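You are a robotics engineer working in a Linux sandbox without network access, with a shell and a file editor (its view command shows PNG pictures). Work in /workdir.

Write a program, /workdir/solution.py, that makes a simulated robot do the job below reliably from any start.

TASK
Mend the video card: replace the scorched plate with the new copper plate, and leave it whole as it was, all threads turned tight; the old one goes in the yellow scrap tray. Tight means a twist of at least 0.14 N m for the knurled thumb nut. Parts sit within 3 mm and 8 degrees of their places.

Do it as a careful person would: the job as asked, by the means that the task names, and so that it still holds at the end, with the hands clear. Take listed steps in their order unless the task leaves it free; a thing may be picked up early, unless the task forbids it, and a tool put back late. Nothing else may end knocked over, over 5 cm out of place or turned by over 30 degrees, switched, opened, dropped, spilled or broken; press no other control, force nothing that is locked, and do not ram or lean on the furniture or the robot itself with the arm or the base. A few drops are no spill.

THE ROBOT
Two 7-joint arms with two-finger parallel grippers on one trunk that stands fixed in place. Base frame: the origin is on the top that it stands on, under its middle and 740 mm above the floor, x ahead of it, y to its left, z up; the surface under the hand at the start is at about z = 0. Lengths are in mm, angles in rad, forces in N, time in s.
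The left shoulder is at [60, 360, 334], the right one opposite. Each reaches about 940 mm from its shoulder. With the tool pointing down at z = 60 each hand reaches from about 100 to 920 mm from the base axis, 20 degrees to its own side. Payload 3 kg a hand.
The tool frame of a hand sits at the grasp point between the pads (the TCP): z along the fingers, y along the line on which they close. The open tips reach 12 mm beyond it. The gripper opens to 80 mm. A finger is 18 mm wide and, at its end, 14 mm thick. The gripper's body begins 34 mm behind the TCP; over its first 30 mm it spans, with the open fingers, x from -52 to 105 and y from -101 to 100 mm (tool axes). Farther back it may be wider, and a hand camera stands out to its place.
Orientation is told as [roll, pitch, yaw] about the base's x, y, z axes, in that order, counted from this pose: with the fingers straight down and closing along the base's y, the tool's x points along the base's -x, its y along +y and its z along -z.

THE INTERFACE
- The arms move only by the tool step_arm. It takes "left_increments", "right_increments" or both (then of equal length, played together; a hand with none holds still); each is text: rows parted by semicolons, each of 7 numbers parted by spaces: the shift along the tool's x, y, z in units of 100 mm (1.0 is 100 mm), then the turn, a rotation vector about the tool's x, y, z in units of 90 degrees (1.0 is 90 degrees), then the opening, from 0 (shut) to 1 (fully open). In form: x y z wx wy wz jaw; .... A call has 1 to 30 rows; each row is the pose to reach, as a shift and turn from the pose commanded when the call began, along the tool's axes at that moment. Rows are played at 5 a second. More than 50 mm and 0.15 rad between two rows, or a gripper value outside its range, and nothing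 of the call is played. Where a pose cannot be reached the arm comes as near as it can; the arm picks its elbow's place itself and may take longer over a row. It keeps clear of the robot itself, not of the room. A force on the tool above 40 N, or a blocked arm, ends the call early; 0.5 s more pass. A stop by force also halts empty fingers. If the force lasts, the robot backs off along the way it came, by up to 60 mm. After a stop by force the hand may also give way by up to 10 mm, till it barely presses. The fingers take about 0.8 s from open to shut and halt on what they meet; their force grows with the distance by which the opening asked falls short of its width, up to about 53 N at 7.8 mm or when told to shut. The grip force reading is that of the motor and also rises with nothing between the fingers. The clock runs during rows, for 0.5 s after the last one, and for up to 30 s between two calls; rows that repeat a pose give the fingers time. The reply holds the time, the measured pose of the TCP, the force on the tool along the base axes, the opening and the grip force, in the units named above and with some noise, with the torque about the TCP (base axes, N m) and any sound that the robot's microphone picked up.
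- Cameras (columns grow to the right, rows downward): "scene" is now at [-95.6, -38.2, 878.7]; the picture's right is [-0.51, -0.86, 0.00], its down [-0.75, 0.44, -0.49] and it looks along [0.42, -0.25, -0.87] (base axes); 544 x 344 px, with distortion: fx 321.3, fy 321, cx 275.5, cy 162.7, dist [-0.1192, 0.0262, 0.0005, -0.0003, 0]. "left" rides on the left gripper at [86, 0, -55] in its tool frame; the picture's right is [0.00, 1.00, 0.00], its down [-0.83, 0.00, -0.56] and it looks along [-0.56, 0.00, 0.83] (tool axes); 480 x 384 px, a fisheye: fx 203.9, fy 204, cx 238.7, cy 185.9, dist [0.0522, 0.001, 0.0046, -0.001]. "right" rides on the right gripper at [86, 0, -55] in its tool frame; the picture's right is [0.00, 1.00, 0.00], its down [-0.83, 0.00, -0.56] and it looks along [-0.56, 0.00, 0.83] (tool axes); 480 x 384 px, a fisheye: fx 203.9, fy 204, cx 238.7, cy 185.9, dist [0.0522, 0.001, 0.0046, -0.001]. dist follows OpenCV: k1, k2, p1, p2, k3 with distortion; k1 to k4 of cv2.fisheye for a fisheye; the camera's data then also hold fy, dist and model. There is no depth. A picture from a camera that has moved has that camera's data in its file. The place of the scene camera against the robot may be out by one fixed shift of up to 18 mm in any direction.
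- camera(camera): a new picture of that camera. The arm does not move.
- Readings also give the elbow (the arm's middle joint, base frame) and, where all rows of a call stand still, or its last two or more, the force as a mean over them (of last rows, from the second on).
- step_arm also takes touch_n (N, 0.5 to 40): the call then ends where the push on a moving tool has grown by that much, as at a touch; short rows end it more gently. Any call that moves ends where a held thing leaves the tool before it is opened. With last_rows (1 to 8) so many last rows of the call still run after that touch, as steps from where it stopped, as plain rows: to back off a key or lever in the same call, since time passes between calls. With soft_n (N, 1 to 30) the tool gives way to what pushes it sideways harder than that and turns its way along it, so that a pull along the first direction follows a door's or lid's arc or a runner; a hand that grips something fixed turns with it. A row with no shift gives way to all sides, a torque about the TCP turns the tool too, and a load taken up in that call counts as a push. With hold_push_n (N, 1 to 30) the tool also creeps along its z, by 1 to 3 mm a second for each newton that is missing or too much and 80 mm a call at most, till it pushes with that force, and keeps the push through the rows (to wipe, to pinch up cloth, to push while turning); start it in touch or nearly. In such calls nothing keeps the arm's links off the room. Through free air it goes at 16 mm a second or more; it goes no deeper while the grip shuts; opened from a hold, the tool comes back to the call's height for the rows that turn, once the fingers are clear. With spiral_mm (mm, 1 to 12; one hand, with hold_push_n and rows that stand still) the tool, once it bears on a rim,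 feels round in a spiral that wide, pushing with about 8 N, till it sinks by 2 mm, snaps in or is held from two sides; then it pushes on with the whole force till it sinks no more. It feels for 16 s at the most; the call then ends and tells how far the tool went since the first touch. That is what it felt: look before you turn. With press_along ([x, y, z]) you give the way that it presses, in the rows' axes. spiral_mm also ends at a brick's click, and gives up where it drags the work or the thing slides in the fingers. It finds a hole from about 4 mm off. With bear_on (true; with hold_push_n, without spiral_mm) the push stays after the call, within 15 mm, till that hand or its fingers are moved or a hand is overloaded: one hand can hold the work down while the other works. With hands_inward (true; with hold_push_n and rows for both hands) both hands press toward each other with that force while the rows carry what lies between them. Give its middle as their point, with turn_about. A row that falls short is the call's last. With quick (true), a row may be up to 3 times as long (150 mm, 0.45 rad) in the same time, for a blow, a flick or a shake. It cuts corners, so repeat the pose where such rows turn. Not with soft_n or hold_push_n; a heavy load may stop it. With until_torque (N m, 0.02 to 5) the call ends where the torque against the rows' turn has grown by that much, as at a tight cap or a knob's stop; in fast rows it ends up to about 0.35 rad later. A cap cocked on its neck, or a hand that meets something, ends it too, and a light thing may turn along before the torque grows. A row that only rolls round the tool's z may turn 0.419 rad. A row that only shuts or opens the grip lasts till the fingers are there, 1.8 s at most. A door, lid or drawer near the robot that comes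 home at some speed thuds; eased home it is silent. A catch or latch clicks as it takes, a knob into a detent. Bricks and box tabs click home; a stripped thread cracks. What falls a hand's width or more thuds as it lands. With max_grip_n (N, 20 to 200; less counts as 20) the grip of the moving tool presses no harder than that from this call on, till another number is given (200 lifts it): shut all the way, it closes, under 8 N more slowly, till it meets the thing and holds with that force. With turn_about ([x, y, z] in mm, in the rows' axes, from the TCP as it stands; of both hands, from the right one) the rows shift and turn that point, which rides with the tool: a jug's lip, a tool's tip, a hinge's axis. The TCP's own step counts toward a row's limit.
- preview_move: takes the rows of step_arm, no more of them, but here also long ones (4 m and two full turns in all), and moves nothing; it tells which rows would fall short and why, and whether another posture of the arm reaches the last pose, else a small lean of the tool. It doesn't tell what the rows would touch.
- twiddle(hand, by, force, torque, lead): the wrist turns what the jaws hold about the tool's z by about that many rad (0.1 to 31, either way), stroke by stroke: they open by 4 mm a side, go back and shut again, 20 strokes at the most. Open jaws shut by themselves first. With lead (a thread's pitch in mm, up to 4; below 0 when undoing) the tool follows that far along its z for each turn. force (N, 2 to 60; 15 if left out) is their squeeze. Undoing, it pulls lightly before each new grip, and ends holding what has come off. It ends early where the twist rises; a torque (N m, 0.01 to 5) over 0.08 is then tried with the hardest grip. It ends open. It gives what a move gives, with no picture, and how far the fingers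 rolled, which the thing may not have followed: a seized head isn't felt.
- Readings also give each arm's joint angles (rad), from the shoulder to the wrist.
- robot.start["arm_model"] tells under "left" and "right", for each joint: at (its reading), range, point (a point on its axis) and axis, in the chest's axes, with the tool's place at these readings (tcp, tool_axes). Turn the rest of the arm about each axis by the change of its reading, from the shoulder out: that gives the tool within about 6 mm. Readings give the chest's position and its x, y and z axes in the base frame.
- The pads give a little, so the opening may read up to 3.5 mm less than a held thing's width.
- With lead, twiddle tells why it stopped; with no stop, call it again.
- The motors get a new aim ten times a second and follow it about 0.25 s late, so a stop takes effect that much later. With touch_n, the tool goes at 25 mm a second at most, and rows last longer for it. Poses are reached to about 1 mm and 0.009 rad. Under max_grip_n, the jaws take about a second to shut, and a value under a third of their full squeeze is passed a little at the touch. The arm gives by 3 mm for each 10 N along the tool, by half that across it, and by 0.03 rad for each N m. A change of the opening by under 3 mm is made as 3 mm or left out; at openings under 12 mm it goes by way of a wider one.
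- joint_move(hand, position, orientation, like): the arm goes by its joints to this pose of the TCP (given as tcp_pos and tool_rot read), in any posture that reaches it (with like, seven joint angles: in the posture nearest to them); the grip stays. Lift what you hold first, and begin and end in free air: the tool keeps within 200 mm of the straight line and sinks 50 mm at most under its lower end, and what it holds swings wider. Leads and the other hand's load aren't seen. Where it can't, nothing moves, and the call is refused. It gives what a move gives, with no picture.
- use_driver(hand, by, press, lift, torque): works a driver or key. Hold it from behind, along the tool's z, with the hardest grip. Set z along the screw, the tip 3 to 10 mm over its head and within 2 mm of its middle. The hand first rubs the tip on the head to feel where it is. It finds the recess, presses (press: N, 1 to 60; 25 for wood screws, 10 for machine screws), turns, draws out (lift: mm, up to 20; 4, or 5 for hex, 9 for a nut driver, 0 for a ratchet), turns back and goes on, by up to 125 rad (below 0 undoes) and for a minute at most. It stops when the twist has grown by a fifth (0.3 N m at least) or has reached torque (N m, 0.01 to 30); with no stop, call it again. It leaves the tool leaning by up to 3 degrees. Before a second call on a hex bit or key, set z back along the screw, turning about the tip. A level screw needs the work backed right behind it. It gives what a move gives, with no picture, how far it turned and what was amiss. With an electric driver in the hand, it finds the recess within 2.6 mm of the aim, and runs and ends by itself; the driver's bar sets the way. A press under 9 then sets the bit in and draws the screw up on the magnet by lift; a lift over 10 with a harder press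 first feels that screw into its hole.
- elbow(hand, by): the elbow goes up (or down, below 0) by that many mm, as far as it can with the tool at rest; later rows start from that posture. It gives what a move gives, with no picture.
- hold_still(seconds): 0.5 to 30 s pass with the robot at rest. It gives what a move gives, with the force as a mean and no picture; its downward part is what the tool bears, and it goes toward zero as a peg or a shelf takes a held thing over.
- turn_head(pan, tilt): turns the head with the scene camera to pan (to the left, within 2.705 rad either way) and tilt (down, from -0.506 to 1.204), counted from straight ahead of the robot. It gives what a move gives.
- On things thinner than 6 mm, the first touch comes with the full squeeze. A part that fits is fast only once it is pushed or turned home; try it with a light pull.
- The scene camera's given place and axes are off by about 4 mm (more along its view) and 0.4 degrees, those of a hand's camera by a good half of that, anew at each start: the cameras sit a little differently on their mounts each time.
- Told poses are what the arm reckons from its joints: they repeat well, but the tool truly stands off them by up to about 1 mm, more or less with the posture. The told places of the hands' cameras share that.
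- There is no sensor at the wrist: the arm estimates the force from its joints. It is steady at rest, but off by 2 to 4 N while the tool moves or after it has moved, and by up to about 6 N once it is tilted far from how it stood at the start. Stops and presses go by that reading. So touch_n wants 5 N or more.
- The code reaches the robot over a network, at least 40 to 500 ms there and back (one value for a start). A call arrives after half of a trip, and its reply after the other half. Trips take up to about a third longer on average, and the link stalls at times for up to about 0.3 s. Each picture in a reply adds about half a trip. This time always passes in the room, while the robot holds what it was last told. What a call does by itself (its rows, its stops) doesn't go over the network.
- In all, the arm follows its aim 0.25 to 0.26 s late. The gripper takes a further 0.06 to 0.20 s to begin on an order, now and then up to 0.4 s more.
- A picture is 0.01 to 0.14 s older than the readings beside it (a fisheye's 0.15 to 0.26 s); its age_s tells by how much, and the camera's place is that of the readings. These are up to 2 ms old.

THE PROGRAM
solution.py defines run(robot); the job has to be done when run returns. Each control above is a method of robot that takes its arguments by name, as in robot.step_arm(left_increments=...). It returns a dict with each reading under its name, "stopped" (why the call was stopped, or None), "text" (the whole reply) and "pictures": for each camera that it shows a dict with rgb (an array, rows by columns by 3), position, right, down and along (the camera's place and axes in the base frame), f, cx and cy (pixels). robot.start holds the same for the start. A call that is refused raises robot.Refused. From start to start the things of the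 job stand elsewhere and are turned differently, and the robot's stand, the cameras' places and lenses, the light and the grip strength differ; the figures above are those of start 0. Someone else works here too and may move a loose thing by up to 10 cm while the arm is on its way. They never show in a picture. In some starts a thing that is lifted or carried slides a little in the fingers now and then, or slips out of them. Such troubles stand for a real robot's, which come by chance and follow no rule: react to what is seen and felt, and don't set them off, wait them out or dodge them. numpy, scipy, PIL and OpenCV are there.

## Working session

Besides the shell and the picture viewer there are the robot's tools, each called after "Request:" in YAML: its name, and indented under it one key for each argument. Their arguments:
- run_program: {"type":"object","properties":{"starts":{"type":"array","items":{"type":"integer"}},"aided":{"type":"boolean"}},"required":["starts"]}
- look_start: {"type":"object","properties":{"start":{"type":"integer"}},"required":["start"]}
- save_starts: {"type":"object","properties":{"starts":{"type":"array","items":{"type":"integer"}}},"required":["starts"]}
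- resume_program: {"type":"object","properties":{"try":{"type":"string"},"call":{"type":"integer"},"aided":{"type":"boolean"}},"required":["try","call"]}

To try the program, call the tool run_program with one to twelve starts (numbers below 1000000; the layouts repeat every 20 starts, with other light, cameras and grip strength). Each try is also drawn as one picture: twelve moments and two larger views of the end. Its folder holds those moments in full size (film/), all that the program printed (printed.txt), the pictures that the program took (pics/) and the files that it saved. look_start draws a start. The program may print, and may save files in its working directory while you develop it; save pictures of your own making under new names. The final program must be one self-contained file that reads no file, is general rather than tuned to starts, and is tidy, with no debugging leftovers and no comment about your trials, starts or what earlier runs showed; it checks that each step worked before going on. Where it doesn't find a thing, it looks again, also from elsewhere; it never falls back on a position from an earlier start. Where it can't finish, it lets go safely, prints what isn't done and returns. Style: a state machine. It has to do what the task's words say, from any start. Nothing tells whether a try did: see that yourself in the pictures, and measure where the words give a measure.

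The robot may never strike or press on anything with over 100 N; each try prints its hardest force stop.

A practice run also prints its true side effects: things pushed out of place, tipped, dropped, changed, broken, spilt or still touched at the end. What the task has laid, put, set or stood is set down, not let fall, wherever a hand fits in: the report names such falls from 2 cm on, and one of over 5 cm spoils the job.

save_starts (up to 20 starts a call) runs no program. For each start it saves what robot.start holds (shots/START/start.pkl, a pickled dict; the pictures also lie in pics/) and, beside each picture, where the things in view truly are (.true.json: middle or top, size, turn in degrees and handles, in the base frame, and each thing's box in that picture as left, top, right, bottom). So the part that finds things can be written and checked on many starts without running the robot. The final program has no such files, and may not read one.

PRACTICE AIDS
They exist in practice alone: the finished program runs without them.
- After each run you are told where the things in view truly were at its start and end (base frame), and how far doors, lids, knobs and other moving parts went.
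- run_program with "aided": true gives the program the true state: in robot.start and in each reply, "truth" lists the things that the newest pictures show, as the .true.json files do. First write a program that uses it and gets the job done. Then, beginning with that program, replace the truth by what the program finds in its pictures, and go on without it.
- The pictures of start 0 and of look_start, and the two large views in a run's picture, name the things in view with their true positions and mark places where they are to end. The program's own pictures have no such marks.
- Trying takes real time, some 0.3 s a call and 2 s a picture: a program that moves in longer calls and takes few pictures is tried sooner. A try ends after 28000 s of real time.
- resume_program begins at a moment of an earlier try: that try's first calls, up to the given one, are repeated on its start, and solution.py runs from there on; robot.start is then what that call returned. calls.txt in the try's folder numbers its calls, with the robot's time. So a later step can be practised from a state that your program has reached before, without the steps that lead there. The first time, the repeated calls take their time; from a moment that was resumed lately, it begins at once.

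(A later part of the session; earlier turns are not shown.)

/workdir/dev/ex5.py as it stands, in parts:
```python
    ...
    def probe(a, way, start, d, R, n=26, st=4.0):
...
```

View /workdir/tmp/m.png

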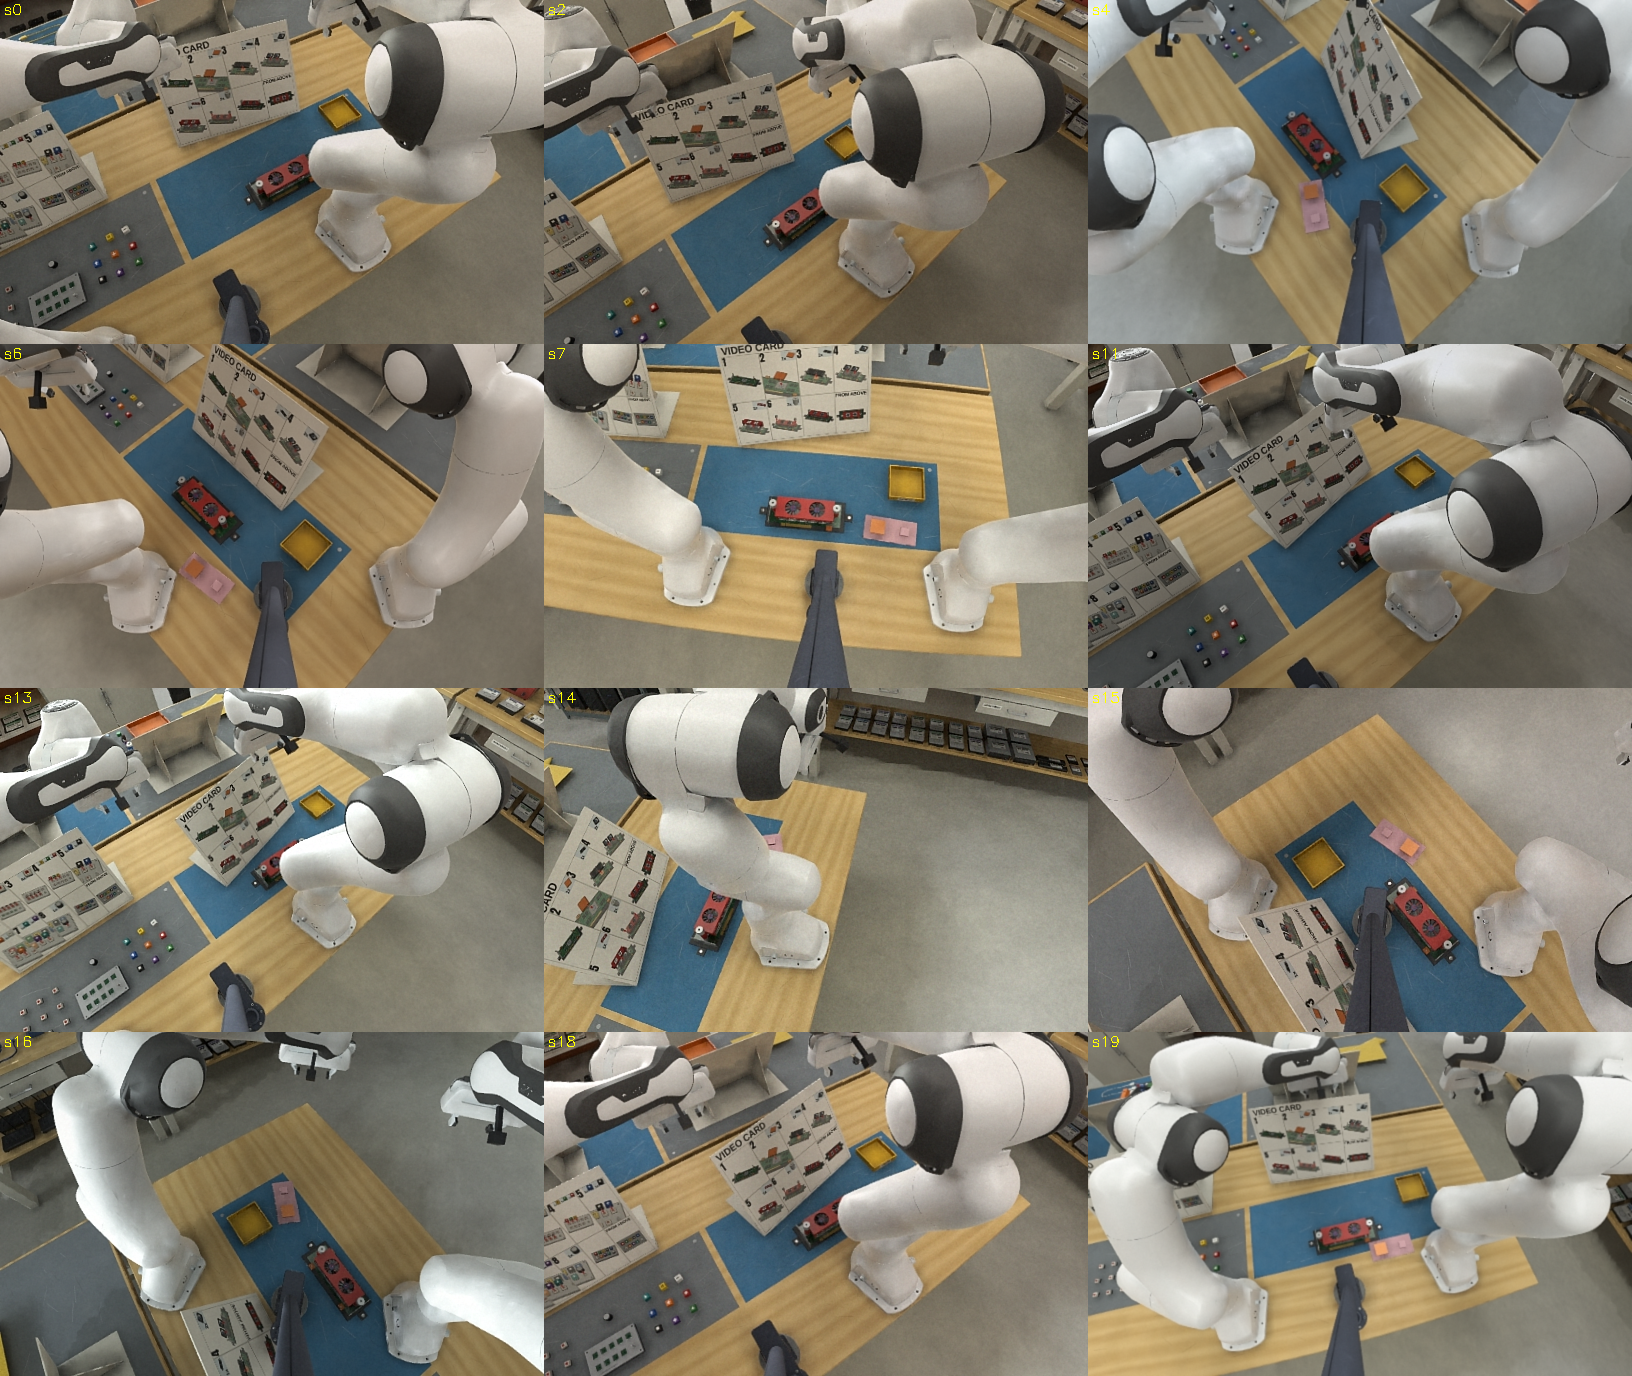

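```bash
mkdir -p /workdir/src && cd /workdir/src && cat > 10_geometry.py <<'E'
"""Mends a video card: swaps the scorched plate under its cooler for the new copper plate.

Lengths are in mm, angles in rad, forces in N. A pose is a 4 x 4 matrix in the base frame.
"""
import math

import cv2
import numpy as np
from scipy.sparse.csgraph import dijkstra
from scipy.spatial.transform import Rotation

# ----------------------------------------------------------------------------- geometry

FINGERS_DOWN = np.diag([-1.0, 1.0, -1.0, 1.0])
inv = np.linalg.inv
norm = np.linalg.norm


def wrap(angle, period=2 * math.pi):
    return (angle + period / 2) % period - period / 2


def pose(position=(0, 0, 0), turn=(0, 0, 0)):
    matrix = np.eye(4)
    matrix[:3, :3] = Rotation.from_rotvec(np.asarray(turn, float)).as_matrix()
    matrix[:3, 3] = position
    return matrix


def level(x, y, z=0.0, yaw=0.0):
    return pose((x, y, z), (0, 0, yaw))


def shifted(matrix, x=0.0, y=0.0, z=0.0):
    return level(x, y, z) @ matrix


def at_height(matrix, z):
    return shifted(matrix, z=z - matrix[2, 3])


def yaw_of(matrix):
    return math.atan2(matrix[1, 0], matrix[0, 0])


def tilt_of(matrix):
    return math.acos(min(1.0, abs(matrix[2, 2])))


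def turn_of(matrix):
    return Rotation.from_matrix(matrix[:3, :3]).as_rotvec()


def carry(matrix, points):
    """Points given in the frame of a pose, in the frame that the pose is given in."""
    return np.asarray(points, float) @ matrix[:3, :3].T + matrix[:3, 3]


def gap(a, b):
    """Distance and angle between two poses."""
    between = inv(a) @ b
    return norm(between[:3, 3]), norm(turn_of(between))


def blend(a, b, share):
    between = inv(a) @ b
    return a @ pose(between[:3, 3] * share, turn_of(between) * share)


def densify(path, step, turn_step):
    """The poses after the first along a path, no more than a step apart."""
    poses = []
    for a, b in zip(path, path[1:]):
        distance, angle = gap(a, b)
        count = max(1, math.ceil(distance / step - 1e-6), math.ceil(angle / turn_step - 1e-6))
        poses += [blend(a, b, i / count) for i in range(1, count + 1)]
    return poses


class Box:
    """A solid block, given by the pose of its middle and its size."""

    def __init__(self, middle, size):
        self.to_box = inv(middle)
        self.half = np.array(size, float) / 2

    def distance(self, points):
        beyond = np.abs(carry(self.to_box, points)) - self.half
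        return norm(np.maximum(beyond, 0), axis=-1) + np.minimum(beyond.max(-1), 0)


E
cat > 20_kinematics.py <<'E'
# ----------------------------------------------------------------------------- the robot's shape

SIDE = {'right': 1.0, 'left': -1.0}
JOINT_OFFSETS = [(0, 0, 0), (0, 0, -1), (0, 316, 1), (82.5, 0, 1), (-82.5, 384, -1), (0, 0, 1), (88, 0, 1)]
TOOL_LENGTH = 207.0
JOINT_LOW = np.array([-2.862, -1.728, -2.862, 0.105, -2.862, -0.576, -3.648])
JOINT_HIGH = np.array([2.862, 1.728, 2.862, 3.037, 2.862, 3.124, 2.077])

# Balls (x, y, z, radius) that cover each link in its own frame; the last frame is the tool's.
LINK_BALLS = [
    [(0, -80, 0, 58), (0, -30, 0, 60), (0, -10, -60, 58), (0, 0, -120, 58), (0, 0, -170, 58)],
    [(0, 0, 30, 60), (0, 0, 80, 58), (0, -60, 15, 58), (0, -120, 0, 58), (0, -170, 0, 58)],
    [(0, 0, -60, 55), (0, 0, -100, 58), (40, 25, -35, 55), (82, 60, 0, 55), (82, 20, 0, 55)],
    [(0, 0, 20, 55), (0, 0, 60, 55), (-40, 35, 25, 55), (-82, 95, 0, 58), (-82, 60, 0, 55)],
    [(0, 0, -220, 58), (0, 45, -180, 48), (0, 75, -135, 35), (0, 85, -95, 35), (0, 90, -55, 38),
     (0, 55, 0, 50), (0, 80, 0, 50)],
    [(0, 0, 0, 50), (0, 0, -15, 48), (45, 15, 0, 50), (88, 35, 0, 48), (88, -10, 0, 48)],
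    [],
    [(0, 0, -130, 46), (86, 0, -58, 24), (70, 0, -90, 18), (45, 0, -115, 22)]
    + [(0, y, z, 31) for y in (-72, -36, 0, 36, 72) for z in (-82, -65)],
]
BALL_LINK = np.array([link for link, balls in enumerate(LINK_BALLS) for _ in balls])
BALL_CENTRE = np.array([ball[:3] for balls in LINK_BALLS for ball in balls], float)
BALL_RADIUS = np.array([ball[3] for balls in LINK_BALLS for ball in balls], float)


def other(hand):
    return 'left' if hand == 'right' else 'right'


def shoulder(hand):
    return np.array([60.0, -360.0 * SIDE[hand], 334.0])


def about_z(angle):
    cos, sin = np.cos(angle), np.sin(angle)
    matrix = np.zeros(np.shape(angle) + (3, 3))
    matrix[..., 0, 0], matrix[..., 0, 1], matrix[..., 1, 0], matrix[..., 1, 1] = cos, -sin, sin, cos
    matrix[..., 2, 2] = 1
    return matrix


def about_x(quarters):
    return np.array([[1.0, 0, 0], [0, 1 - abs(quarters), -quarters], [0, quarters, 1 - abs(quarters)]])


def joint_signs(hand):
    side = SIDE[hand]
    return np.array([side, 1, side, -1, side, -1, side])


def link_frames(hand, joints):
    """Origins and axes of the seven links and the tool, for any array of postures."""
    angles = np.asarray(joints, float) * joint_signs(hand) + [0, 0, 0, 0, 0, math.pi, math.pi]
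    origin = np.broadcast_to(shoulder(hand), angles.shape[:-1] + (3,))
    rotation = np.eye(3)
    origins, rotations = [], []
    for index, (across, along, quarters) in enumerate(JOINT_OFFSETS):
        origin = origin + rotation @ np.array([across, -along * quarters, 0.0])
        rotation = rotation @ about_x(quarters) @ about_z(angles[..., index])
        origins.append(origin)
        rotations.append(rotation)
    origins.append(origin + rotation[..., 2] * TOOL_LENGTH)
    return np.stack(origins, -2), np.stack(rotations + [rotation], -3)


def tool_pose(hand, joints):
    origins, rotations = link_frames(hand, joints)
    matrix = level(*origins[-1])
    matrix[:3, :3] = rotations[-1]
    return matrix


def ball_centres(origins, rotations):
    return origins[..., BALL_LINK, :] + (rotations[..., BALL_LINK, :, :] * BALL_CENTRE[:, None, :]).sum(-1)


def postures_at(hand, tool, wrist_step=0.04):
    """The arm's postures that give a tool pose, swept over the last joint's range."""
    side = SIDE[hand]
    q7 = np.arange(JOINT_LOW[6], JOINT_HIGH[6], wrist_step)
    wrist = tool[:3, :3] @ about_z(-side * (q7 + math.pi)) @ about_x(-1)
    wrist_point = tool[:3, 3] - tool[:3, 2] * TOOL_LENGTH - 88 * wrist[..., 0]
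    back = np.einsum('nij,ni->nj', wrist, shoulder(hand) - wrist_point)
    upper, fore = math.hypot(316, 82.5), math.hypot(384, 82.5)
    cosine = (upper ** 2 + fore ** 2 - (back * back).sum(-1)) / (2 * upper * fore)
    q4 = math.pi + math.atan2(82.5, 316) + math.atan2(82.5, 384) - np.arccos(np.clip(cosine, -1, 1))
    across = 82.5 - 82.5 * np.cos(q4) + 316 * np.sin(q4)
    along = -384 - 316 * np.cos(q4) - 82.5 * np.sin(q4)
    sine = back[:, 2] / across
    exists = (np.abs(cosine) < 1) & (np.abs(sine) < 1)
    first = np.arcsin(np.clip(sine, -1, 1))
    found = []
    for q5 in (first, wrap(math.pi - first)):
        q6 = np.arctan2(along, across * np.cos(q5)) - np.arctan2(back[:, 1], back[:, 0])
        rest = wrist @ about_z(-q6) @ about_x(-1) @ about_z(-q5) @ about_x(1) @ about_z(q4) @ about_x(-1)
        q2 = np.arccos(np.clip(rest[:, 2, 2], -1, 1))
        for sign in (1, -1):
            q1 = np.arctan2(sign * rest[:, 1, 2], sign * rest[:, 0, 2])
            q3 = np.arctan2(sign * rest[:, 2, 1], -sign * rest[:, 2, 0])
            bend = wrap(math.pi - q6 - 1.27) + 1.27
            found.append(np.stack([side * q1, sign * q2, side * q3, q4, side * q5, bend, q7], -1)[exists])
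    found = np.concatenate(found)
    return found[((found > JOINT_LOW) & (found < JOINT_HIGH)).all(-1)]


def follow(hand, postures, tools):
    """How postures go on along close tool poses with the least joint motion; nan where they can't."""
    joints = np.array(postures, float)
    course = []
    for tool in tools:
        for _ in range(2):
            origins, rotations = link_frames(hand, joints)
            twist = tool[:3, :3] @ rotations[:, -1].transpose(0, 2, 1)
            turn = (twist[:, [2, 0, 1], [1, 2, 0]] - twist[:, [1, 2, 0], [2, 0, 1]]) / 2
            error = np.concatenate([(tool[:3, 3] - origins[:, -1]) / 1000, turn], -1)
            axes = rotations[:, :7, :, 2] * joint_signs(hand)[:, None]
            jacobian = np.concatenate([np.cross(axes, origins[:, -1:] - origins[:, :7]) / 1000, axes], -1)
            square = jacobian.transpose(0, 2, 1) @ jacobian + 1e-5 * np.eye(6)
            joints = joints + (jacobian @ np.linalg.solve(square, error[..., None]))[..., 0]
        course.append(np.where(norm(error[:, :3], axis=-1, keepdims=True) < 0.008, joints, np.nan))
    return np.stack(course, 1)


E
cat > 30_planner.py <<'E'
# ----------------------------------------------------------------------------- keeping clear

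SELF_MARGIN = 12.0
BASE_KEEP_OUT = 98.0
MAST_BAR = Box(level(-16, 0, 95), (178, 54, 18))
BASE_FEET = [Box(level(10, y, 40), (210, 190, 80)) for y in (-360, 360)]
NEAR_BALLS, FAR_BALLS = BALL_LINK <= 2, BALL_LINK >= 4
SELF_PAIRS = (BALL_LINK[NEAR_BALLS, None] < 2) | (BALL_LINK[FAR_BALLS] > 4)


def distances(a, b):
    square = (a * a).sum(-1)[..., :, None] + (b * b).sum(-1)[..., None, :] - 2 * a @ np.swapaxes(b, -1, -2)
    return np.sqrt(np.maximum(square, 0))


def mast_distance(points):
    x, y, z = np.moveaxis(points, -1, 0)
    radius = np.hypot(x, y)
    foot = np.hypot(np.maximum(radius - 50, 0), np.maximum(z - 48, 0))
    neck = np.hypot(np.maximum(radius - 40, 0), np.maximum(z - 120, 0))
    pole = np.hypot(x + 0.22 * np.maximum(z - 100, 0), y) - 28
    return np.minimum(np.minimum(foot, neck), np.minimum(pole, MAST_BAR.distance(points)))


class Room:
    """What the arms keep clear of: the robot itself, the table and the things seen on it."""

    def __init__(self):
        self.solids = {}
        self.joints = {}

    def slack(self, hand, joints):
        """By how many mm postures are clear of everything, beyond the margins."""
        joints = np.asarray(joints, float)
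        lost = np.isnan(joints).any(-1)
        origins, rotations = link_frames(hand, np.nan_to_num(joints))
        balls = ball_centres(origins, rotations)
        far, radius = balls[..., FAR_BALLS, :], BALL_RADIUS[FAR_BALLS]
        moving, moving_radius = balls[..., BALL_LINK >= 2, :], BALL_RADIUS[BALL_LINK >= 2]
        own = distances(balls[..., NEAR_BALLS, :], far) - BALL_RADIUS[NEAR_BALLS, None] - radius
        partner = ball_centres(*link_frames(other(hand), self.joints[other(hand)]))
        parts = [
            200 * np.minimum(joints - JOINT_LOW, JOINT_HIGH - joints) - 8,
            100 * (joints[..., 3:4] - 0.5),
            own[..., SELF_PAIRS] - SELF_MARGIN,
            (distances(moving, partner) - BALL_RADIUS).min(-1) - moving_radius - 25,
            mast_distance(moving) - moving_radius - 10,
            4 * (moving[..., 2] - moving_radius - 35),
            4 * (origins[..., -1, 2:] - 8),
        ]
        for side in SIDE:
            column = norm(far[..., :2] - shoulder(side)[:2], axis=-1) - BASE_KEEP_OUT
            parts.append(np.maximum(column, far[..., 2] - 190) - radius)
        parts += [foot.distance(far) - radius - 20 for foot in BASE_FEET]
        parts += [solid.distance(moving) - moving_radius for solid in self.solids.values()]
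        return np.where(lost, -1000.0, np.concatenate(parts, -1).min(-1))

    def starts_for(self, hand, path, most=60):
        """Postures at a path's start that can follow it, with their least slack on the way."""
        postures = postures_at(hand, path[0])
        slack = self.slack(hand, postures)
        postures, slack = postures[slack > 0], slack[slack > 0]
        keep = np.unique(np.linspace(0, len(postures) - 1, min(most, len(postures))).astype(int))
        postures, slack = postures[keep], slack[keep]
        if len(postures) and len(path) > 1:
            course = follow(hand, postures, densify(path, 25, 0.25))
            slack = np.minimum(slack, self.slack(hand, course).min(-1))
        return postures[slack > 0], slack[slack > 0]

    def free_between(self, hand, a, b):
        span = np.abs(b - a).max()
        share = np.linspace(0, 1, 3 + int(span / 0.04))
        slack = self.slack(hand, a + share[:, None] * (b - a))
        near_ends = np.minimum(min(slack[0] - 2, 0) + 40 * span * share,
                               min(slack[-1] - 2, 0) + 40 * span * (1 - share))
        return (slack >= np.minimum(near_ends, 15)).all()

    def route(self, hand, start, goal, seed=0):
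        """Postures that lead from one to another by straight joint moves, or None."""
        if seed == 0 and self.free_between(hand, start, goal):
            return [goal]
        chance = np.random.default_rng(seed)
        nodes = [start, goal]
        for end in (start, goal):
            tool = tool_pose(hand, end)
            nodes += list(follow(hand, [end], [shifted(tool, z=30 * i) for i in range(1, 11)])[0, 1::2])
        anchors = np.array([node for node in nodes if not np.isnan(node).any()])
        for spread in (0.15, 0.4, 0.8):
            a, b = anchors[chance.integers(len(anchors), size=(2, 200))]
            samples = a + chance.random(a.shape) * (b - a) + chance.normal(0, spread, a.shape)
            nodes += list(samples[self.slack(hand, samples) > 20][:60])
        nodes = np.array(nodes)
        nodes = nodes[(self.slack(hand, nodes) > 0) | (np.arange(len(nodes)) < 2)]
        cost = np.abs(nodes[:, None] - nodes).max(-1) + 0.3 * norm(nodes[:, None] - nodes, axis=-1) + 0.5
        cost[0, 1] = 0
        free = set()
        for _ in range(1500):
            before = dijkstra(cost, indices=0, return_predecessors=True)[1]
            if before[1] < 0:
                return None
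            chain = [1]
            while chain[0] != 0:
                chain.insert(0, before[chain[0]])
            for i, j in zip(chain, chain[1:]):
                if (i, j) not in free and not self.free_between(hand, nodes[i], nodes[j]):
                    cost[i, j] = cost[j, i] = 0
                    break
                free.add((i, j))
            else:
                return list(nodes[chain[1:]])
        return None


E
cat > 40_arm.py <<'E'
# ----------------------------------------------------------------------------- moving an arm

class Trouble(Exception):
    """A step did not work out; the job looks again and tries anew."""


def row_text(start, tool, jaw):
    step = inv(start) @ tool
    return ' '.join('%.5f' % value for value in (*step[:3, 3] / 100, *turn_of(step) / (math.pi / 2), jaw))


class Arm:
    """One arm: its readings, the pose it was last told, and its moves."""

    def __init__(self, robot, hand, room):
        self.robot, self.hand, self.room = robot, hand, room
        self.take(robot.start)
        self.aim = self.tool.copy()
        self.jaw = min(1.0, self.width / 80)

    def take(self, reply):
        def reading(name):
            return np.array(reply[f'{self.hand}_{name}'], float)

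        self.reply, self.stopped = reply, reply['stopped']
        self.tool = pose(reading('tcp_pos'), Rotation.from_euler('xyz', reading('tool_rot')).as_rotvec()) @ FINGERS_DOWN
        self.force = reading('mean force' if f'{self.hand}_mean force' in reply else 'force')
        self.twist = reading('moment')[2]
        self.width = float(reading('grip_width'))
        self.joints = self.room.joints[self.hand] = reading('joint angles')

    def play(self, rows, **options):
        """Plays (pose, opening) rows; tells whether the arm got to the last one."""
        for first in range(0, len(rows), 30):
            part = rows[first:first + 30]
            text = '; '.join(row_text(self.aim, tool, jaw) for tool, jaw in part)
            self.take(self.robot.step_arm(**{self.hand + '_increments': text}, **options))
            self.aim, self.jaw = part[-1]
            distance, angle = gap(self.aim, self.tool)
            if self.stopped or distance > 6 or angle > 0.06:
                self.aim = self.tool.copy()
                return False
        return True

    def move(self, *path, speed=150.0, jaw=None, rest=0, **options):
        jaw = self.jaw if jaw is None else jaw
        tools = densify([self.aim, *path], speed / 5, 0.14)
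        return self.play([(tool, jaw) for tool in tools + tools[-1:] * rest], **options)

    def can_move(self, *path):
        rows = densify([self.aim, *path], 400, 1.5)
        text = '; '.join(row_text(self.aim, tool, self.jaw) for tool in rows)
        return self.robot.preview_move(**{self.hand + '_increments': text})['text']

    def hop(self, joints):
        tool = tool_pose(self.hand, joints)
        angles = Rotation.from_matrix((tool @ FINGERS_DOWN)[:3, :3]).as_euler('xyz')
        try:
            self.take(self.robot.joint_move(hand=self.hand, position=tool[:3, 3].tolist(),
                                            orientation=angles.tolist(), like=joints.tolist()))
        except self.robot.Refused as refusal:
            trace('refused', refusal)
            return False
        arrived = not self.stopped and gap(tool, self.tool)[0] < 6
        self.aim = tool if arrived else self.tool.copy()
        return arrived

    def travel(self, goal):
        """Goes to a posture through free air; tells whether it got there."""
        for seed in range(3):
            route = self.room.route(self.hand, self.joints, goal, seed)
            if route is None:
                continue
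            hops = []
            for a, b in zip([self.joints] + route, route):
                count = max(1, math.ceil(np.abs((b - a) * [1, 1, 1, 1, 0.7, 0.7, 0.2]).max() / 1.0))
                hops += [a + (b - a) * i / count for i in range(1, count + 1)]
            if all(self.hop(joints) for joints in hops):
                return True
        return False


E
cd /workdir; cat > dev/lib.py <<'E'
import glob,sys,json,pickle,time
for _f in sorted(glob.glob('/workdir/src/*.py')):
    exec(compile(open(_f).read(),_f,'exec'))
np.set_printoptions(linewidth=200,suppress=True,precision=2)
def trace(*a): pass
LEAF={15:None,16:None}
def layout(i):
    T=[]
    for f in glob.glob(f'/workdir/shots/{i}/pics/*.true.json'): T+=json.load(open(f))['things']
    out={}
    for t in T:
        if 'centre' in t: out.setdefault(t['name'],level(*t['centre'],math.radians(t['yaw'])))
    return out
E
python3 - <<'E'
exec(open('dev/lib.py').read())
for i in (0,4,15,16):
    print(i,{k:(v[:3,3],round(math.degrees(yaw_of(v)))) for k,v in layout(i).items() if 'leaf' in k or 'tray' in k})
s=pickle.load(open('shots/0/start.pkl','rb'))
print(tool_pose('left',s['left_joint angles']),s['left_tcp_pos'],tool_pose('right',s['right_joint angles']))
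print({k:v for k,v in s['arm_model']['left'].items()} if isinstance(s['arm_model']['left'],dict) else s['arm_model']['left'])
E
grep -h "leaflet" runs/002_start15/*.txt | head -3 | cut -c1-300; grep -h -i "short\|whole way\|reach" runs/008_start11/printed.txt | head -4 | cut -c1-600
```

```text
0 {'video card leaflet': (array([ 575., -270.,  133.]), -100), 'yellow scrap tray': (array([ 366., -568.,   12.]), -90)}
4 {'video card leaflet': (array([454.,  43., 133.]), -154)}
15 {}
16 {}
[[ -1.    -0.     0.   514.05]
 [ -0.     1.     0.   -37.91]
 [ -0.     0.    -1.   290.92]
 [  0.     0.     0.     1.  ]] [514.1, -37.6, 290.7] [[  -1.      0.     -0.    402.19]
 [   0.      1.      0.   -534.49]
 [   0.      0.     -1.    350.04]
 [   0.      0.      0.      1.  ]]
{'at': [0.66567, 0.2042, 0.05707, 1.91306, -0.01326, 1.02521, 0.72885], 'range': [[-2.86234, 2.86234], [-1.72788, 1.72788], [-2.86234, 2.86234], [0.10472, 3.03687], [-2.86234, 2.86234], [-0.57596, 3.12414], [-3.64774, 2.07694]], 'point': [[60.0, 360.0, 0.0], [60.0, 360.0, 0.0], [110.4, 320.4, 309.5], [170.9, 266.9, 292.8], [448.5, 20.7, 163.8], [448.5, 20.7, 163.8], [514.1, -37.8, 56.8]], 'axis': [[0.0, 0.0, -1.0], [0.6176, 0.7865, 0.0], [-0.1595, 0.1252, -0.9792], [0.6605, 0.7507, -0.0116], [-0.6376, 0.569, 0.5194], [0.6657, 0.7462, -0.0002], [0.0006, -0.0002, 1.0]], 'slides': [False, False, False, False, False, False, False], 'tcp': [514.0, -37.8, -43.2], 'tool_axes': [[-1.0, -0.0005, 0.0006], [-0.0005, 1.0, 0.0002], [-0.0006, 0.0002, -1.0]]}grep: runs/002_start15/*.txt: No such file or directory
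```

```bash
cd /workdir; cat > dev/f1.py <<'E'
exec(open('dev/lib.py').read())
REST={h:np.array([-1.2,-0.5,0,2.0,0,1.6,-0.8]) for h in SIDE}
for h in SIDE: print(tool_pose(h,REST[h])[:3,3], tool_pose(h,REST[h])[:3,2])
cards={'A':(245,-280,-90),'B':(245,-380,-90),'C':(245,-330,-90),'D':(258,194,-135),'E':(195,70,-90),'F':(195,-30,-90),'G':(25,-124,45),'H':(95,-124,45)}
for name,(x,y,a) in cards.items():
    card=level(x,y,0,math.radians(a))
    room=Room(); room.joints=dict(REST)
    for hand in SIDE:
      for flip in (0,math.pi):
        out=[]
        for off in (0,15,-15,30,-30,45,-45,60,-60):
            for pitch in (0,0.2,-0.2):
                g=card@level(off,0,36,flip)@FINGERS_DOWN@pose(turn=(0,pitch,0))
                q,s=room.starts_for(hand,[g,shifted(g,z=60)])
                if len(s): out.append(f'{off}/{pitch}:{s.max():.0f}')
        print(name,hand,round(flip),' '.join(out[:9]))
E
time python3 dev/f1.py; python3 - <<'E'
import pickle
for r in pickle.load(open('/workdir/runs/008_start11/probe.pkl','rb'))[:2]: print(r[-1])
E
```

```text
[ 203.   -727.82  557.16] [ 0.02 -0.04 -1.  ]
[203.   727.82 557.16] [ 0.02  0.04 -1.  ]
A right 0 0/0.2:1 0/-0.2:10 15/-0.2:8 -15/0:10 -15/0.2:9 -15/-0.2:12 30/-0.2:0 -30/0:12 -30/0.2:10
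A right 3 0/0:3 0/0.2:10 0/-0.2:1 15/0.2:8 -15/0:11 -15/0.2:12 -15/-0.2:9 30/0.2:0 -30/0:12
A left 0 0/-0.2:10 15/-0.2:8 -15/-0.2:12 -30/0:6 -30/-0.2:16 -45/0:15 -45/-0.2:24 -60/0:25 -60/-0.2:33
A left 3 0/0.2:10 15/0.2:8 -15/0.2:12 -30/0:6 -30/0.2:16 -45/0:15 -45/0.2:24 -60/0:25 -60/0.2:33
B right 0 30/0.2:0 45/0.2:8 60/0:4 60/0.2:10 60/-0.2:1
B right 3 30/-0.2:0 45/-0.2:8 60/0:1 60/-0.2:10
B left 0 
B left 3 
C right 0 -30/-0.2:5 -45/-0.2:10 -60/0:11 -60/0.2:6 -60/-0.2:11
C right 3 -30/0.2:5 -45/0.2:10 -60/0:2 -60/0.2:11 -60/-0.2:6
C left 0 -30/-0.2:5 -45/-0.2:10 -60/-0.2:11
C left 3 -30/0.2:5 -45/0.2:10 -60/0.2:11
D right 0 0/0:46 0/0.2:39 0/-0.2:53 15/0:39 15/0.2:34 15/-0.2:44 -15/0:53 -15/0.2:46 -15/-0.2:61
D right 3 0/0:46 0/0.2:53 0/-0.2:39 15/0:39 15/0.2:44 15/-0.2:34 -15/0:53 -15/0.2:61 -15/-0.2:46
D left 0 0/0:29 0/0.2:29 0/-0.2:22 15/0:29 15/0.2:27 15/-0.2:24 -15/0:29 -15/0.2:31 -15/-0.2:20
D left 3 0/0:29 0/0.2:22 0/-0.2:29 15/0:30 15/0.2:24 15/-0.2:27 -15/0:28 -15/0.2:19 -15/-0.2:31
E right 0 0/0:25 0/0.2:17 0/-0.2:34 15/0:16 15/0.2:11 15/-0.2:24 -15/0:36 -15/0.2:25 -15/-0.2:46
E right 3 0/0:25 0/0.2:34 0/-0.2:17 15/0:16 15/0.2:24 15/-0.2:11 -15/0:36 -15/0.2:46 -15/-0.2:25
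E left 0 0/0:25 0/0.2:17 0/-0.2:34 15/0:16 15/0.2:11 15/-0.2:24 -15/0:24 -15/0.2:25 -15/-0.2:46
E left 3 0/0:25 0/0.2:34 0/-0.2:17 15/0:16 15/0.2:24 15/-0.2:11 -15/0:24 -15/0.2:46 -15/-0.2:25
F right 0 0/0:9 0/0.2:11 0/-0.2:9 15/0:12 15/0.2:18 15/-0.2:9 -15/0:9 -15/0.2:9 -15/-0.2:9
F right 3 0/0:9 0/0.2:9 0/-0.2:11 15/0:12 15/0.2:9 15/-0.2:18 -15/0:9 -15/0.2:9 -15/-0.2:9
F left 0 0/0:9 0/0.2:11 0/-0.2:9 15/0:12 15/0.2:18 15/-0.2:9 -15/0:9 -15/0.2:9 -15/-0.2:9
F left 3 0/0:9 0/0.2:9 0/-0.2:11 15/0:12 15/0.2:9 15/-0.2:18 -15/0:9 -15/0.2:9 -15/-0.2:9
G right 0 0/-0.2:8 -15/0:10 -15/-0.2:11 -30/0:7 -30/0.2:9 -30/-0.2:8 -45/0.2:19 -60/0.2:9
G right 3 0/0.2:8 -15/0:10 -15/0.2:11 -30/0:7 -30/0.2:6 -30/-0.2:9 -45/0.2:2 -45/-0.2:19 -60/-0.2:9
G left 0 0/-0.2:8 -15/0:10 -15/-0.2:19 -30/0:17 -30/0.2:9 -30/-0.2:8 -45/0:6 -45/0.2:19 -60/0.2:9
G left 3 0/0.2:8 -15/0:10 -15/0.2:22 -30/0:21 -30/0.2:12 -30/-0.2:9 -45/0:11 -45/0.2:2 -45/-0.2:19
H right 0 0/0:4 0/-0.2:6 15/-0.2:4 -15/0:9 -15/0.2:4 -30/0:16 -30/0.2:9 -45/0:6 -45/0.2:14
H right 3 0/0:4 0/0.2:6 15/0.2:4 -15/0:9 -15/-0.2:4 -30/0:16 -30/-0.2:9 -45/0:4 -45/-0.2:14
H left 0 0/0:4 0/-0.2:8 15/-0.2:4 -15/0:9 -15/0.2:4 -15/-0.2:15 -30/0:16 -30/0.2:9 -30/-0.2:8
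H left 3 0/0:4 0/0.2:8 15/0.2:4 -15/0:9 -15/0.2:15 -15/-0.2:4 -30/0:16 -30/0.2:12 -30/-0.2:9
right hand would fall short: row 24, 25, 26, 27, 28, 29, 30 (row 24: the arm would meet the robot's body; short by 6.0 mm and 0.0 rad; no clear posture reaches the last pose from here; it does with the tool turned by [0.0, 0.524, 0.0] rad about the base axes)
right hand would fall short: row 29, 30 (row 29: the arm would meet the robot's body; short by 6.0 mm and 0.0 rad; no clear posture reaches the last pose from here; it does with the tool turned by [-0.192, 0.192, 0.0] rad about the base axes)
real	0m11.430s
user	0m9.181s
sys	0m1.513s
```

```bash
cd /workdir; cat > dev/xlib.py <<'E'
import pickle, time, re
np.set_printoptions(linewidth=200, suppress=True, precision=2)
def trace(*a): print(*a)
REST = np.array([-1.2, -0.5, 0, 2.0, 0, 1.6, -0.8])
LOG = []
def snap(robot, cam, tag='', arm=None):
    r = robot.camera(camera=cam)
    LOG.append((tag, cam, r, None if arm is None else arm.tool.copy()))
    pickle.dump(LOG, open('log.pkl', 'wb'))
    return r
def things(r):
    T = r['truth'] if isinstance(r['truth'], list) else r['truth']['things']
    return [t for t in T if 'centre' in t]
def truth(r, *names):
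    print('     T', '; '.join('%s %s y%s t%s' % (t['name'].split()[-1], t['centre'], t['yaw'], t['tilt']) for t in things(r) if any(n in t['name'] for n in names)))
def show(a, tag):
    e = a.tool[:3, 3] - a.aim[:3, 3]; w = turn_of(a.tool @ inv(a.aim)) * 1000
    print(tag, 't%.0f' % a.reply['clock'], 'p', a.tool[:3, 3].round(1), 'e', e.round(1), w.round(0), 'F', a.force.round(1), 'Mz %.2f w %.1f' % (a.twist, a.width), (a.stopped or '')[28:90])
def station(a, path, stay=10):
    q, s = a.room.starts_for(a.hand, path, 100)
    i = (np.minimum(s, 35) - stay * np.abs(q - a.joints)[:, :6].sum(1)).argmax()
    ok = a.travel(q[i]); print('station', ok, q[i], s[i].round())
def rolls(a, ang, step=0.4, dz=0.0, jaw=None, start=None):
    start = a.aim if start is None else start
    n = math.ceil(abs(ang) / step)
    return [(shifted(start @ pose(turn=(0, 0, ang * i / n)), z=dz * i / n), a.jaw if jaw is None else jaw) for i in range(1, n + 1)]
def nut_station(a, x, y, z, sign, span=4.2):
    best = None
    for yaw in np.arange(0, 6.28, 0.4):
        t = level(x, y, z, yaw) @ FINGERS_DOWN
        path = [shifted(t, z=45), t] + [t @ pose(turn=(0, 0, sign * span * i / 3)) for i in (1, 2, 3)]
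        q, s = a.room.starts_for(a.hand, path, 30)
        if len(s):
            sc = np.minimum(s, 35) - 5 * np.abs(q - a.joints)[:, :6].sum(1)
            if best is None or sc.max() > best[0]: best = (sc.max(), q[sc.argmax()], t)
    a.travel(best[1]); return best[2]
def unscrew(a, x, y, verbose=False):
    t = nut_station(a, x, y, 67, -1)
    a.move(t, jaw=0.45, rest=1); show(a, 'at nut'); q0 = a.joints
    for i in range(16):
        top = a.aim
        rows = [(top, 0.0)] + rolls(a, -4.2, dz=0.467, jaw=0.0)
        end = rows[-1][0]
        if i >= 9:
            a.play(rows + [(end, 0.0)], max_grip_n=30); z0 = a.tool[2, 3]
            a.play([(shifted(end, z=3), 0.0)] * 3); rise = a.tool[2, 3] - z0
            print('   stroke', i, 'rise %.1f' % rise, a.force, a.width)
            if rise > 2.2: break
            rows = [(end, 0.0)]
        a.play(rows + [(end, 0.0), (end, 0.38)] + rolls(a, 4.2, jaw=0.38, start=end) + [(shifted(top, z=0.467), 0.38)], max_grip_n=30)
        if verbose: show(a, 'stroke %d' % i); print('      q', a.joints - q0)
def park_nut(a, x, y):
    a.move(at_height(a.aim, 95), speed=60); show(a, 'lifted')
    t = a.aim.copy(); t[:2, 3] = x, y
    a.move(t, at_height(t, 26)); a.move(at_height(t, 8), speed=15, touch_n=5); show(a, 'touch')
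    a.move(a.aim, jaw=0.45, rest=1); a.move(at_height(a.aim, 100))
E
cat > dev/x7.py <<'E'
def guard_scan(robot, room, arms):
    out = []
    for hand, spots in (('left', [(300, -300, 120), (260, -220, 120)]), ('right', [(330, -360, 120), (200, -600, 120)])):
        a = arms[hand]
        for x, y, z in spots:
            radial = math.atan2(y + 360, x - 60)
            for dyaw in (math.pi / 2, math.pi / 2 + 0.5, 0, math.pi):
                t = level(x, y, z, radial + dyaw) @ FINGERS_DOWN
                u = np.array([math.cos(radial), math.sin(radial)])
                rr = 205 if abs(math.sin(dyaw)) > 0.5 else 175
                inner = t.copy(); inner[:2, 3] = np.array([60, -360]) + u * (rr + 30)
                q, s = room.starts_for(hand, [inner, at_height(inner, 36)], 200)
                if not len(s): continue
                if not a.travel(q[s.argmax()]): continue
                for zz in (20, 36, 70, 110):
                    p0 = at_height(inner, zz)
                    rows = [p0] + [shifted(p0, *(-u * 3 * k)) for k in range(1, 30)]
                    txt = robot.preview_move(**{hand + '_increments': '; '.join(row_text(a.aim, r, 1) for r in rows)})['text']
                    m = re.search(r'\(row (\d+): ([^;]*)', txt)
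                    k = int(m.group(1)) - 1 if m else None
                    out.append((hand, a.joints.copy(), dict(room.joints), a.aim.copy(), rows, k, txt))
                    print(hand, round(math.degrees(radial)), round(math.degrees(dyaw)), zz, 'first short r', k and rr + 30 - 3 * k, m and m.group(2))
        a.travel(REST)
    pickle.dump(out, open('probe.pkl', 'wb'))

def thread_tests(robot, room, a):
    x, y = 195, -16
    unscrew(a, x, y, True)
    a.move(at_height(a.aim, 90), speed=40, rest=1); truth(snap(robot, 'right', 'up', a), 'nut')
    home = a.aim.copy(); home[:2, 3] = x, y
    for dx, dy in ((0, 0), (1.2, 0), (0, -2.0), (-3, 0)):
        t = shifted(home, dx, dy)
        a.move(at_height(t, 80), rest=1); show(a, 'over %s %s' % (dx, dy))
        a.move(at_height(t, 66), speed=8, touch_n=5); show(a, ' touch'); truth(snap(robot, 'right', 'touch', a), 'nut')
        low = a.aim
        a.play(rolls(a, 4.0, step=0.3, dz=-1.2)); show(a, ' turned')
        z0 = a.tool[2, 3]; end = a.aim
        a.play([(shifted(end, z=4), 0.0)] * 3); show(a, ' pulled'); print('  rise', a.tool[2, 3] - z0); truth(snap(robot, 'right', 'pulled', a), 'nut')
        a.play([(shifted(end, z=1.5), 0.0)]); a.play(rolls(a, -4.0, step=0.3, dz=0.6)); z0 = a.tool[2, 3]
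        a.play([(shifted(a.aim, z=3), 0.0)] * 3); show(a, ' back'); rise = a.tool[2, 3] - z0; print('  rise', rise)
        if rise < 2:
            a.play([(shifted(a.aim, z=-3), 0.0), (shifted(a.aim, z=-3), 0.38)]); a.play(rolls(a, 4.0)); a.play([(a.aim, 0.0)] + rolls(a, -4.0, jaw=0.0, dz=0.6))
        a.move(at_height(a.aim, 84), speed=30); show(a, ' up')
    a.move(at_height(home, 80), rest=1); a.move(at_height(home, 66), speed=8, touch_n=5); show(a, 'touch')
    for i in range(16):
        top = a.aim
        ok = a.play([(top, 0.0)] + rolls(a, 4.0, step=0.3 if i < 10 else 0.15, dz=-0.45, jaw=0.0), max_grip_n=20, **({'until_torque': 0.08} if i >= 10 else {}))
        show(a, 'in %d' % i); print('    turned %.2f' % (turn_of(inv(top) @ a.tool)[2] % 6.283), a.reply['text'][-160:] if 'sound' in a.reply['text'] else '')
        if not ok: break
        end = a.aim
        a.play([(end, 0.38)] + rolls(a, -4.0, jaw=0.38))
    truth(snap(robot, 'right', 'seated', a), 'nut')
    for grip in (20, 30, 200):
        a.play([(a.aim, 0.38)] + rolls(a, -1.0, jaw=0.38)); show(a, 'open'); t0 = a.tool
        a.play([(a.aim, 0.0)] * 3, max_grip_n=grip)
        for k in range(8):
            a.play(rolls(a, 0.1, step=0.05) + rolls(a, 0.1)[-1:]); print('  grip', grip, a.reply['right_grip_force'], 'ang %.3f' % turn_of(inv(t0) @ a.tool)[2], 'Mz', a.twist, 'w', a.width, 'nut', [t['yaw'] for t in things(a.reply) if 'nut' in t['name']], [l for l in a.reply['text'].split('\n') if 'sound' in l or 'hear' in l])
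        truth(snap(robot, 'right', 'torqued', a), 'nut')
    a.play([(a.aim, 0.45)]); a.move(at_height(a.aim, 130))

def stack_tests(robot, room, a):
    for y in (-16, 156):
        unscrew(a, 195, y); park_nut(a, 290, y + (-60 if y < 0 else 60))
    card = level(195, 70, 0, -math.pi / 2)
    g = card @ level(0, 0, 36) @ FINGERS_DOWN
    station(a, [shifted(g, z=80), g, shifted(g, z=70), shifted(g, 140, 0, 70)])
    truth(snap(robot, 'right', 'nonuts', a), 'nut', 'shroud')
    print('CALL MARK')

def run(robot):
    room = Room(); arms = {h: Arm(robot, h, room) for h in SIDE}
    T = {t['name']: t for t in things(robot.start)}
    for n, t in T.items():
        if 'leaflet' in n: room.solids[n] = Box(level(*t['centre'], math.radians(t['yaw'])) @ level(0, 20), (440, 190, 290))
    c = T['fan shroud']; room.solids['card'] = Box(level(*c['centre'][:2], 30, math.radians(c['yaw'])), (230, 80, 60))
    for h in SIDE: print(arms[h].travel(REST))
    if c['centre'][1] < -200:
        del room.solids['card']; guard_scan(robot, room, arms)
    elif T['copper plate']['centre'][1] < -130: thread_tests(robot, room, arms['right'])
    else: stack_tests(robot, room, arms['right'])
E
cat src/[1-4]*.py dev/xlib.py dev/x7.py > solution.py; python3 -m pyflakes solution.py 2>/dev/null | head; python3 -c "import solution"
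```

```text
(no output)
```

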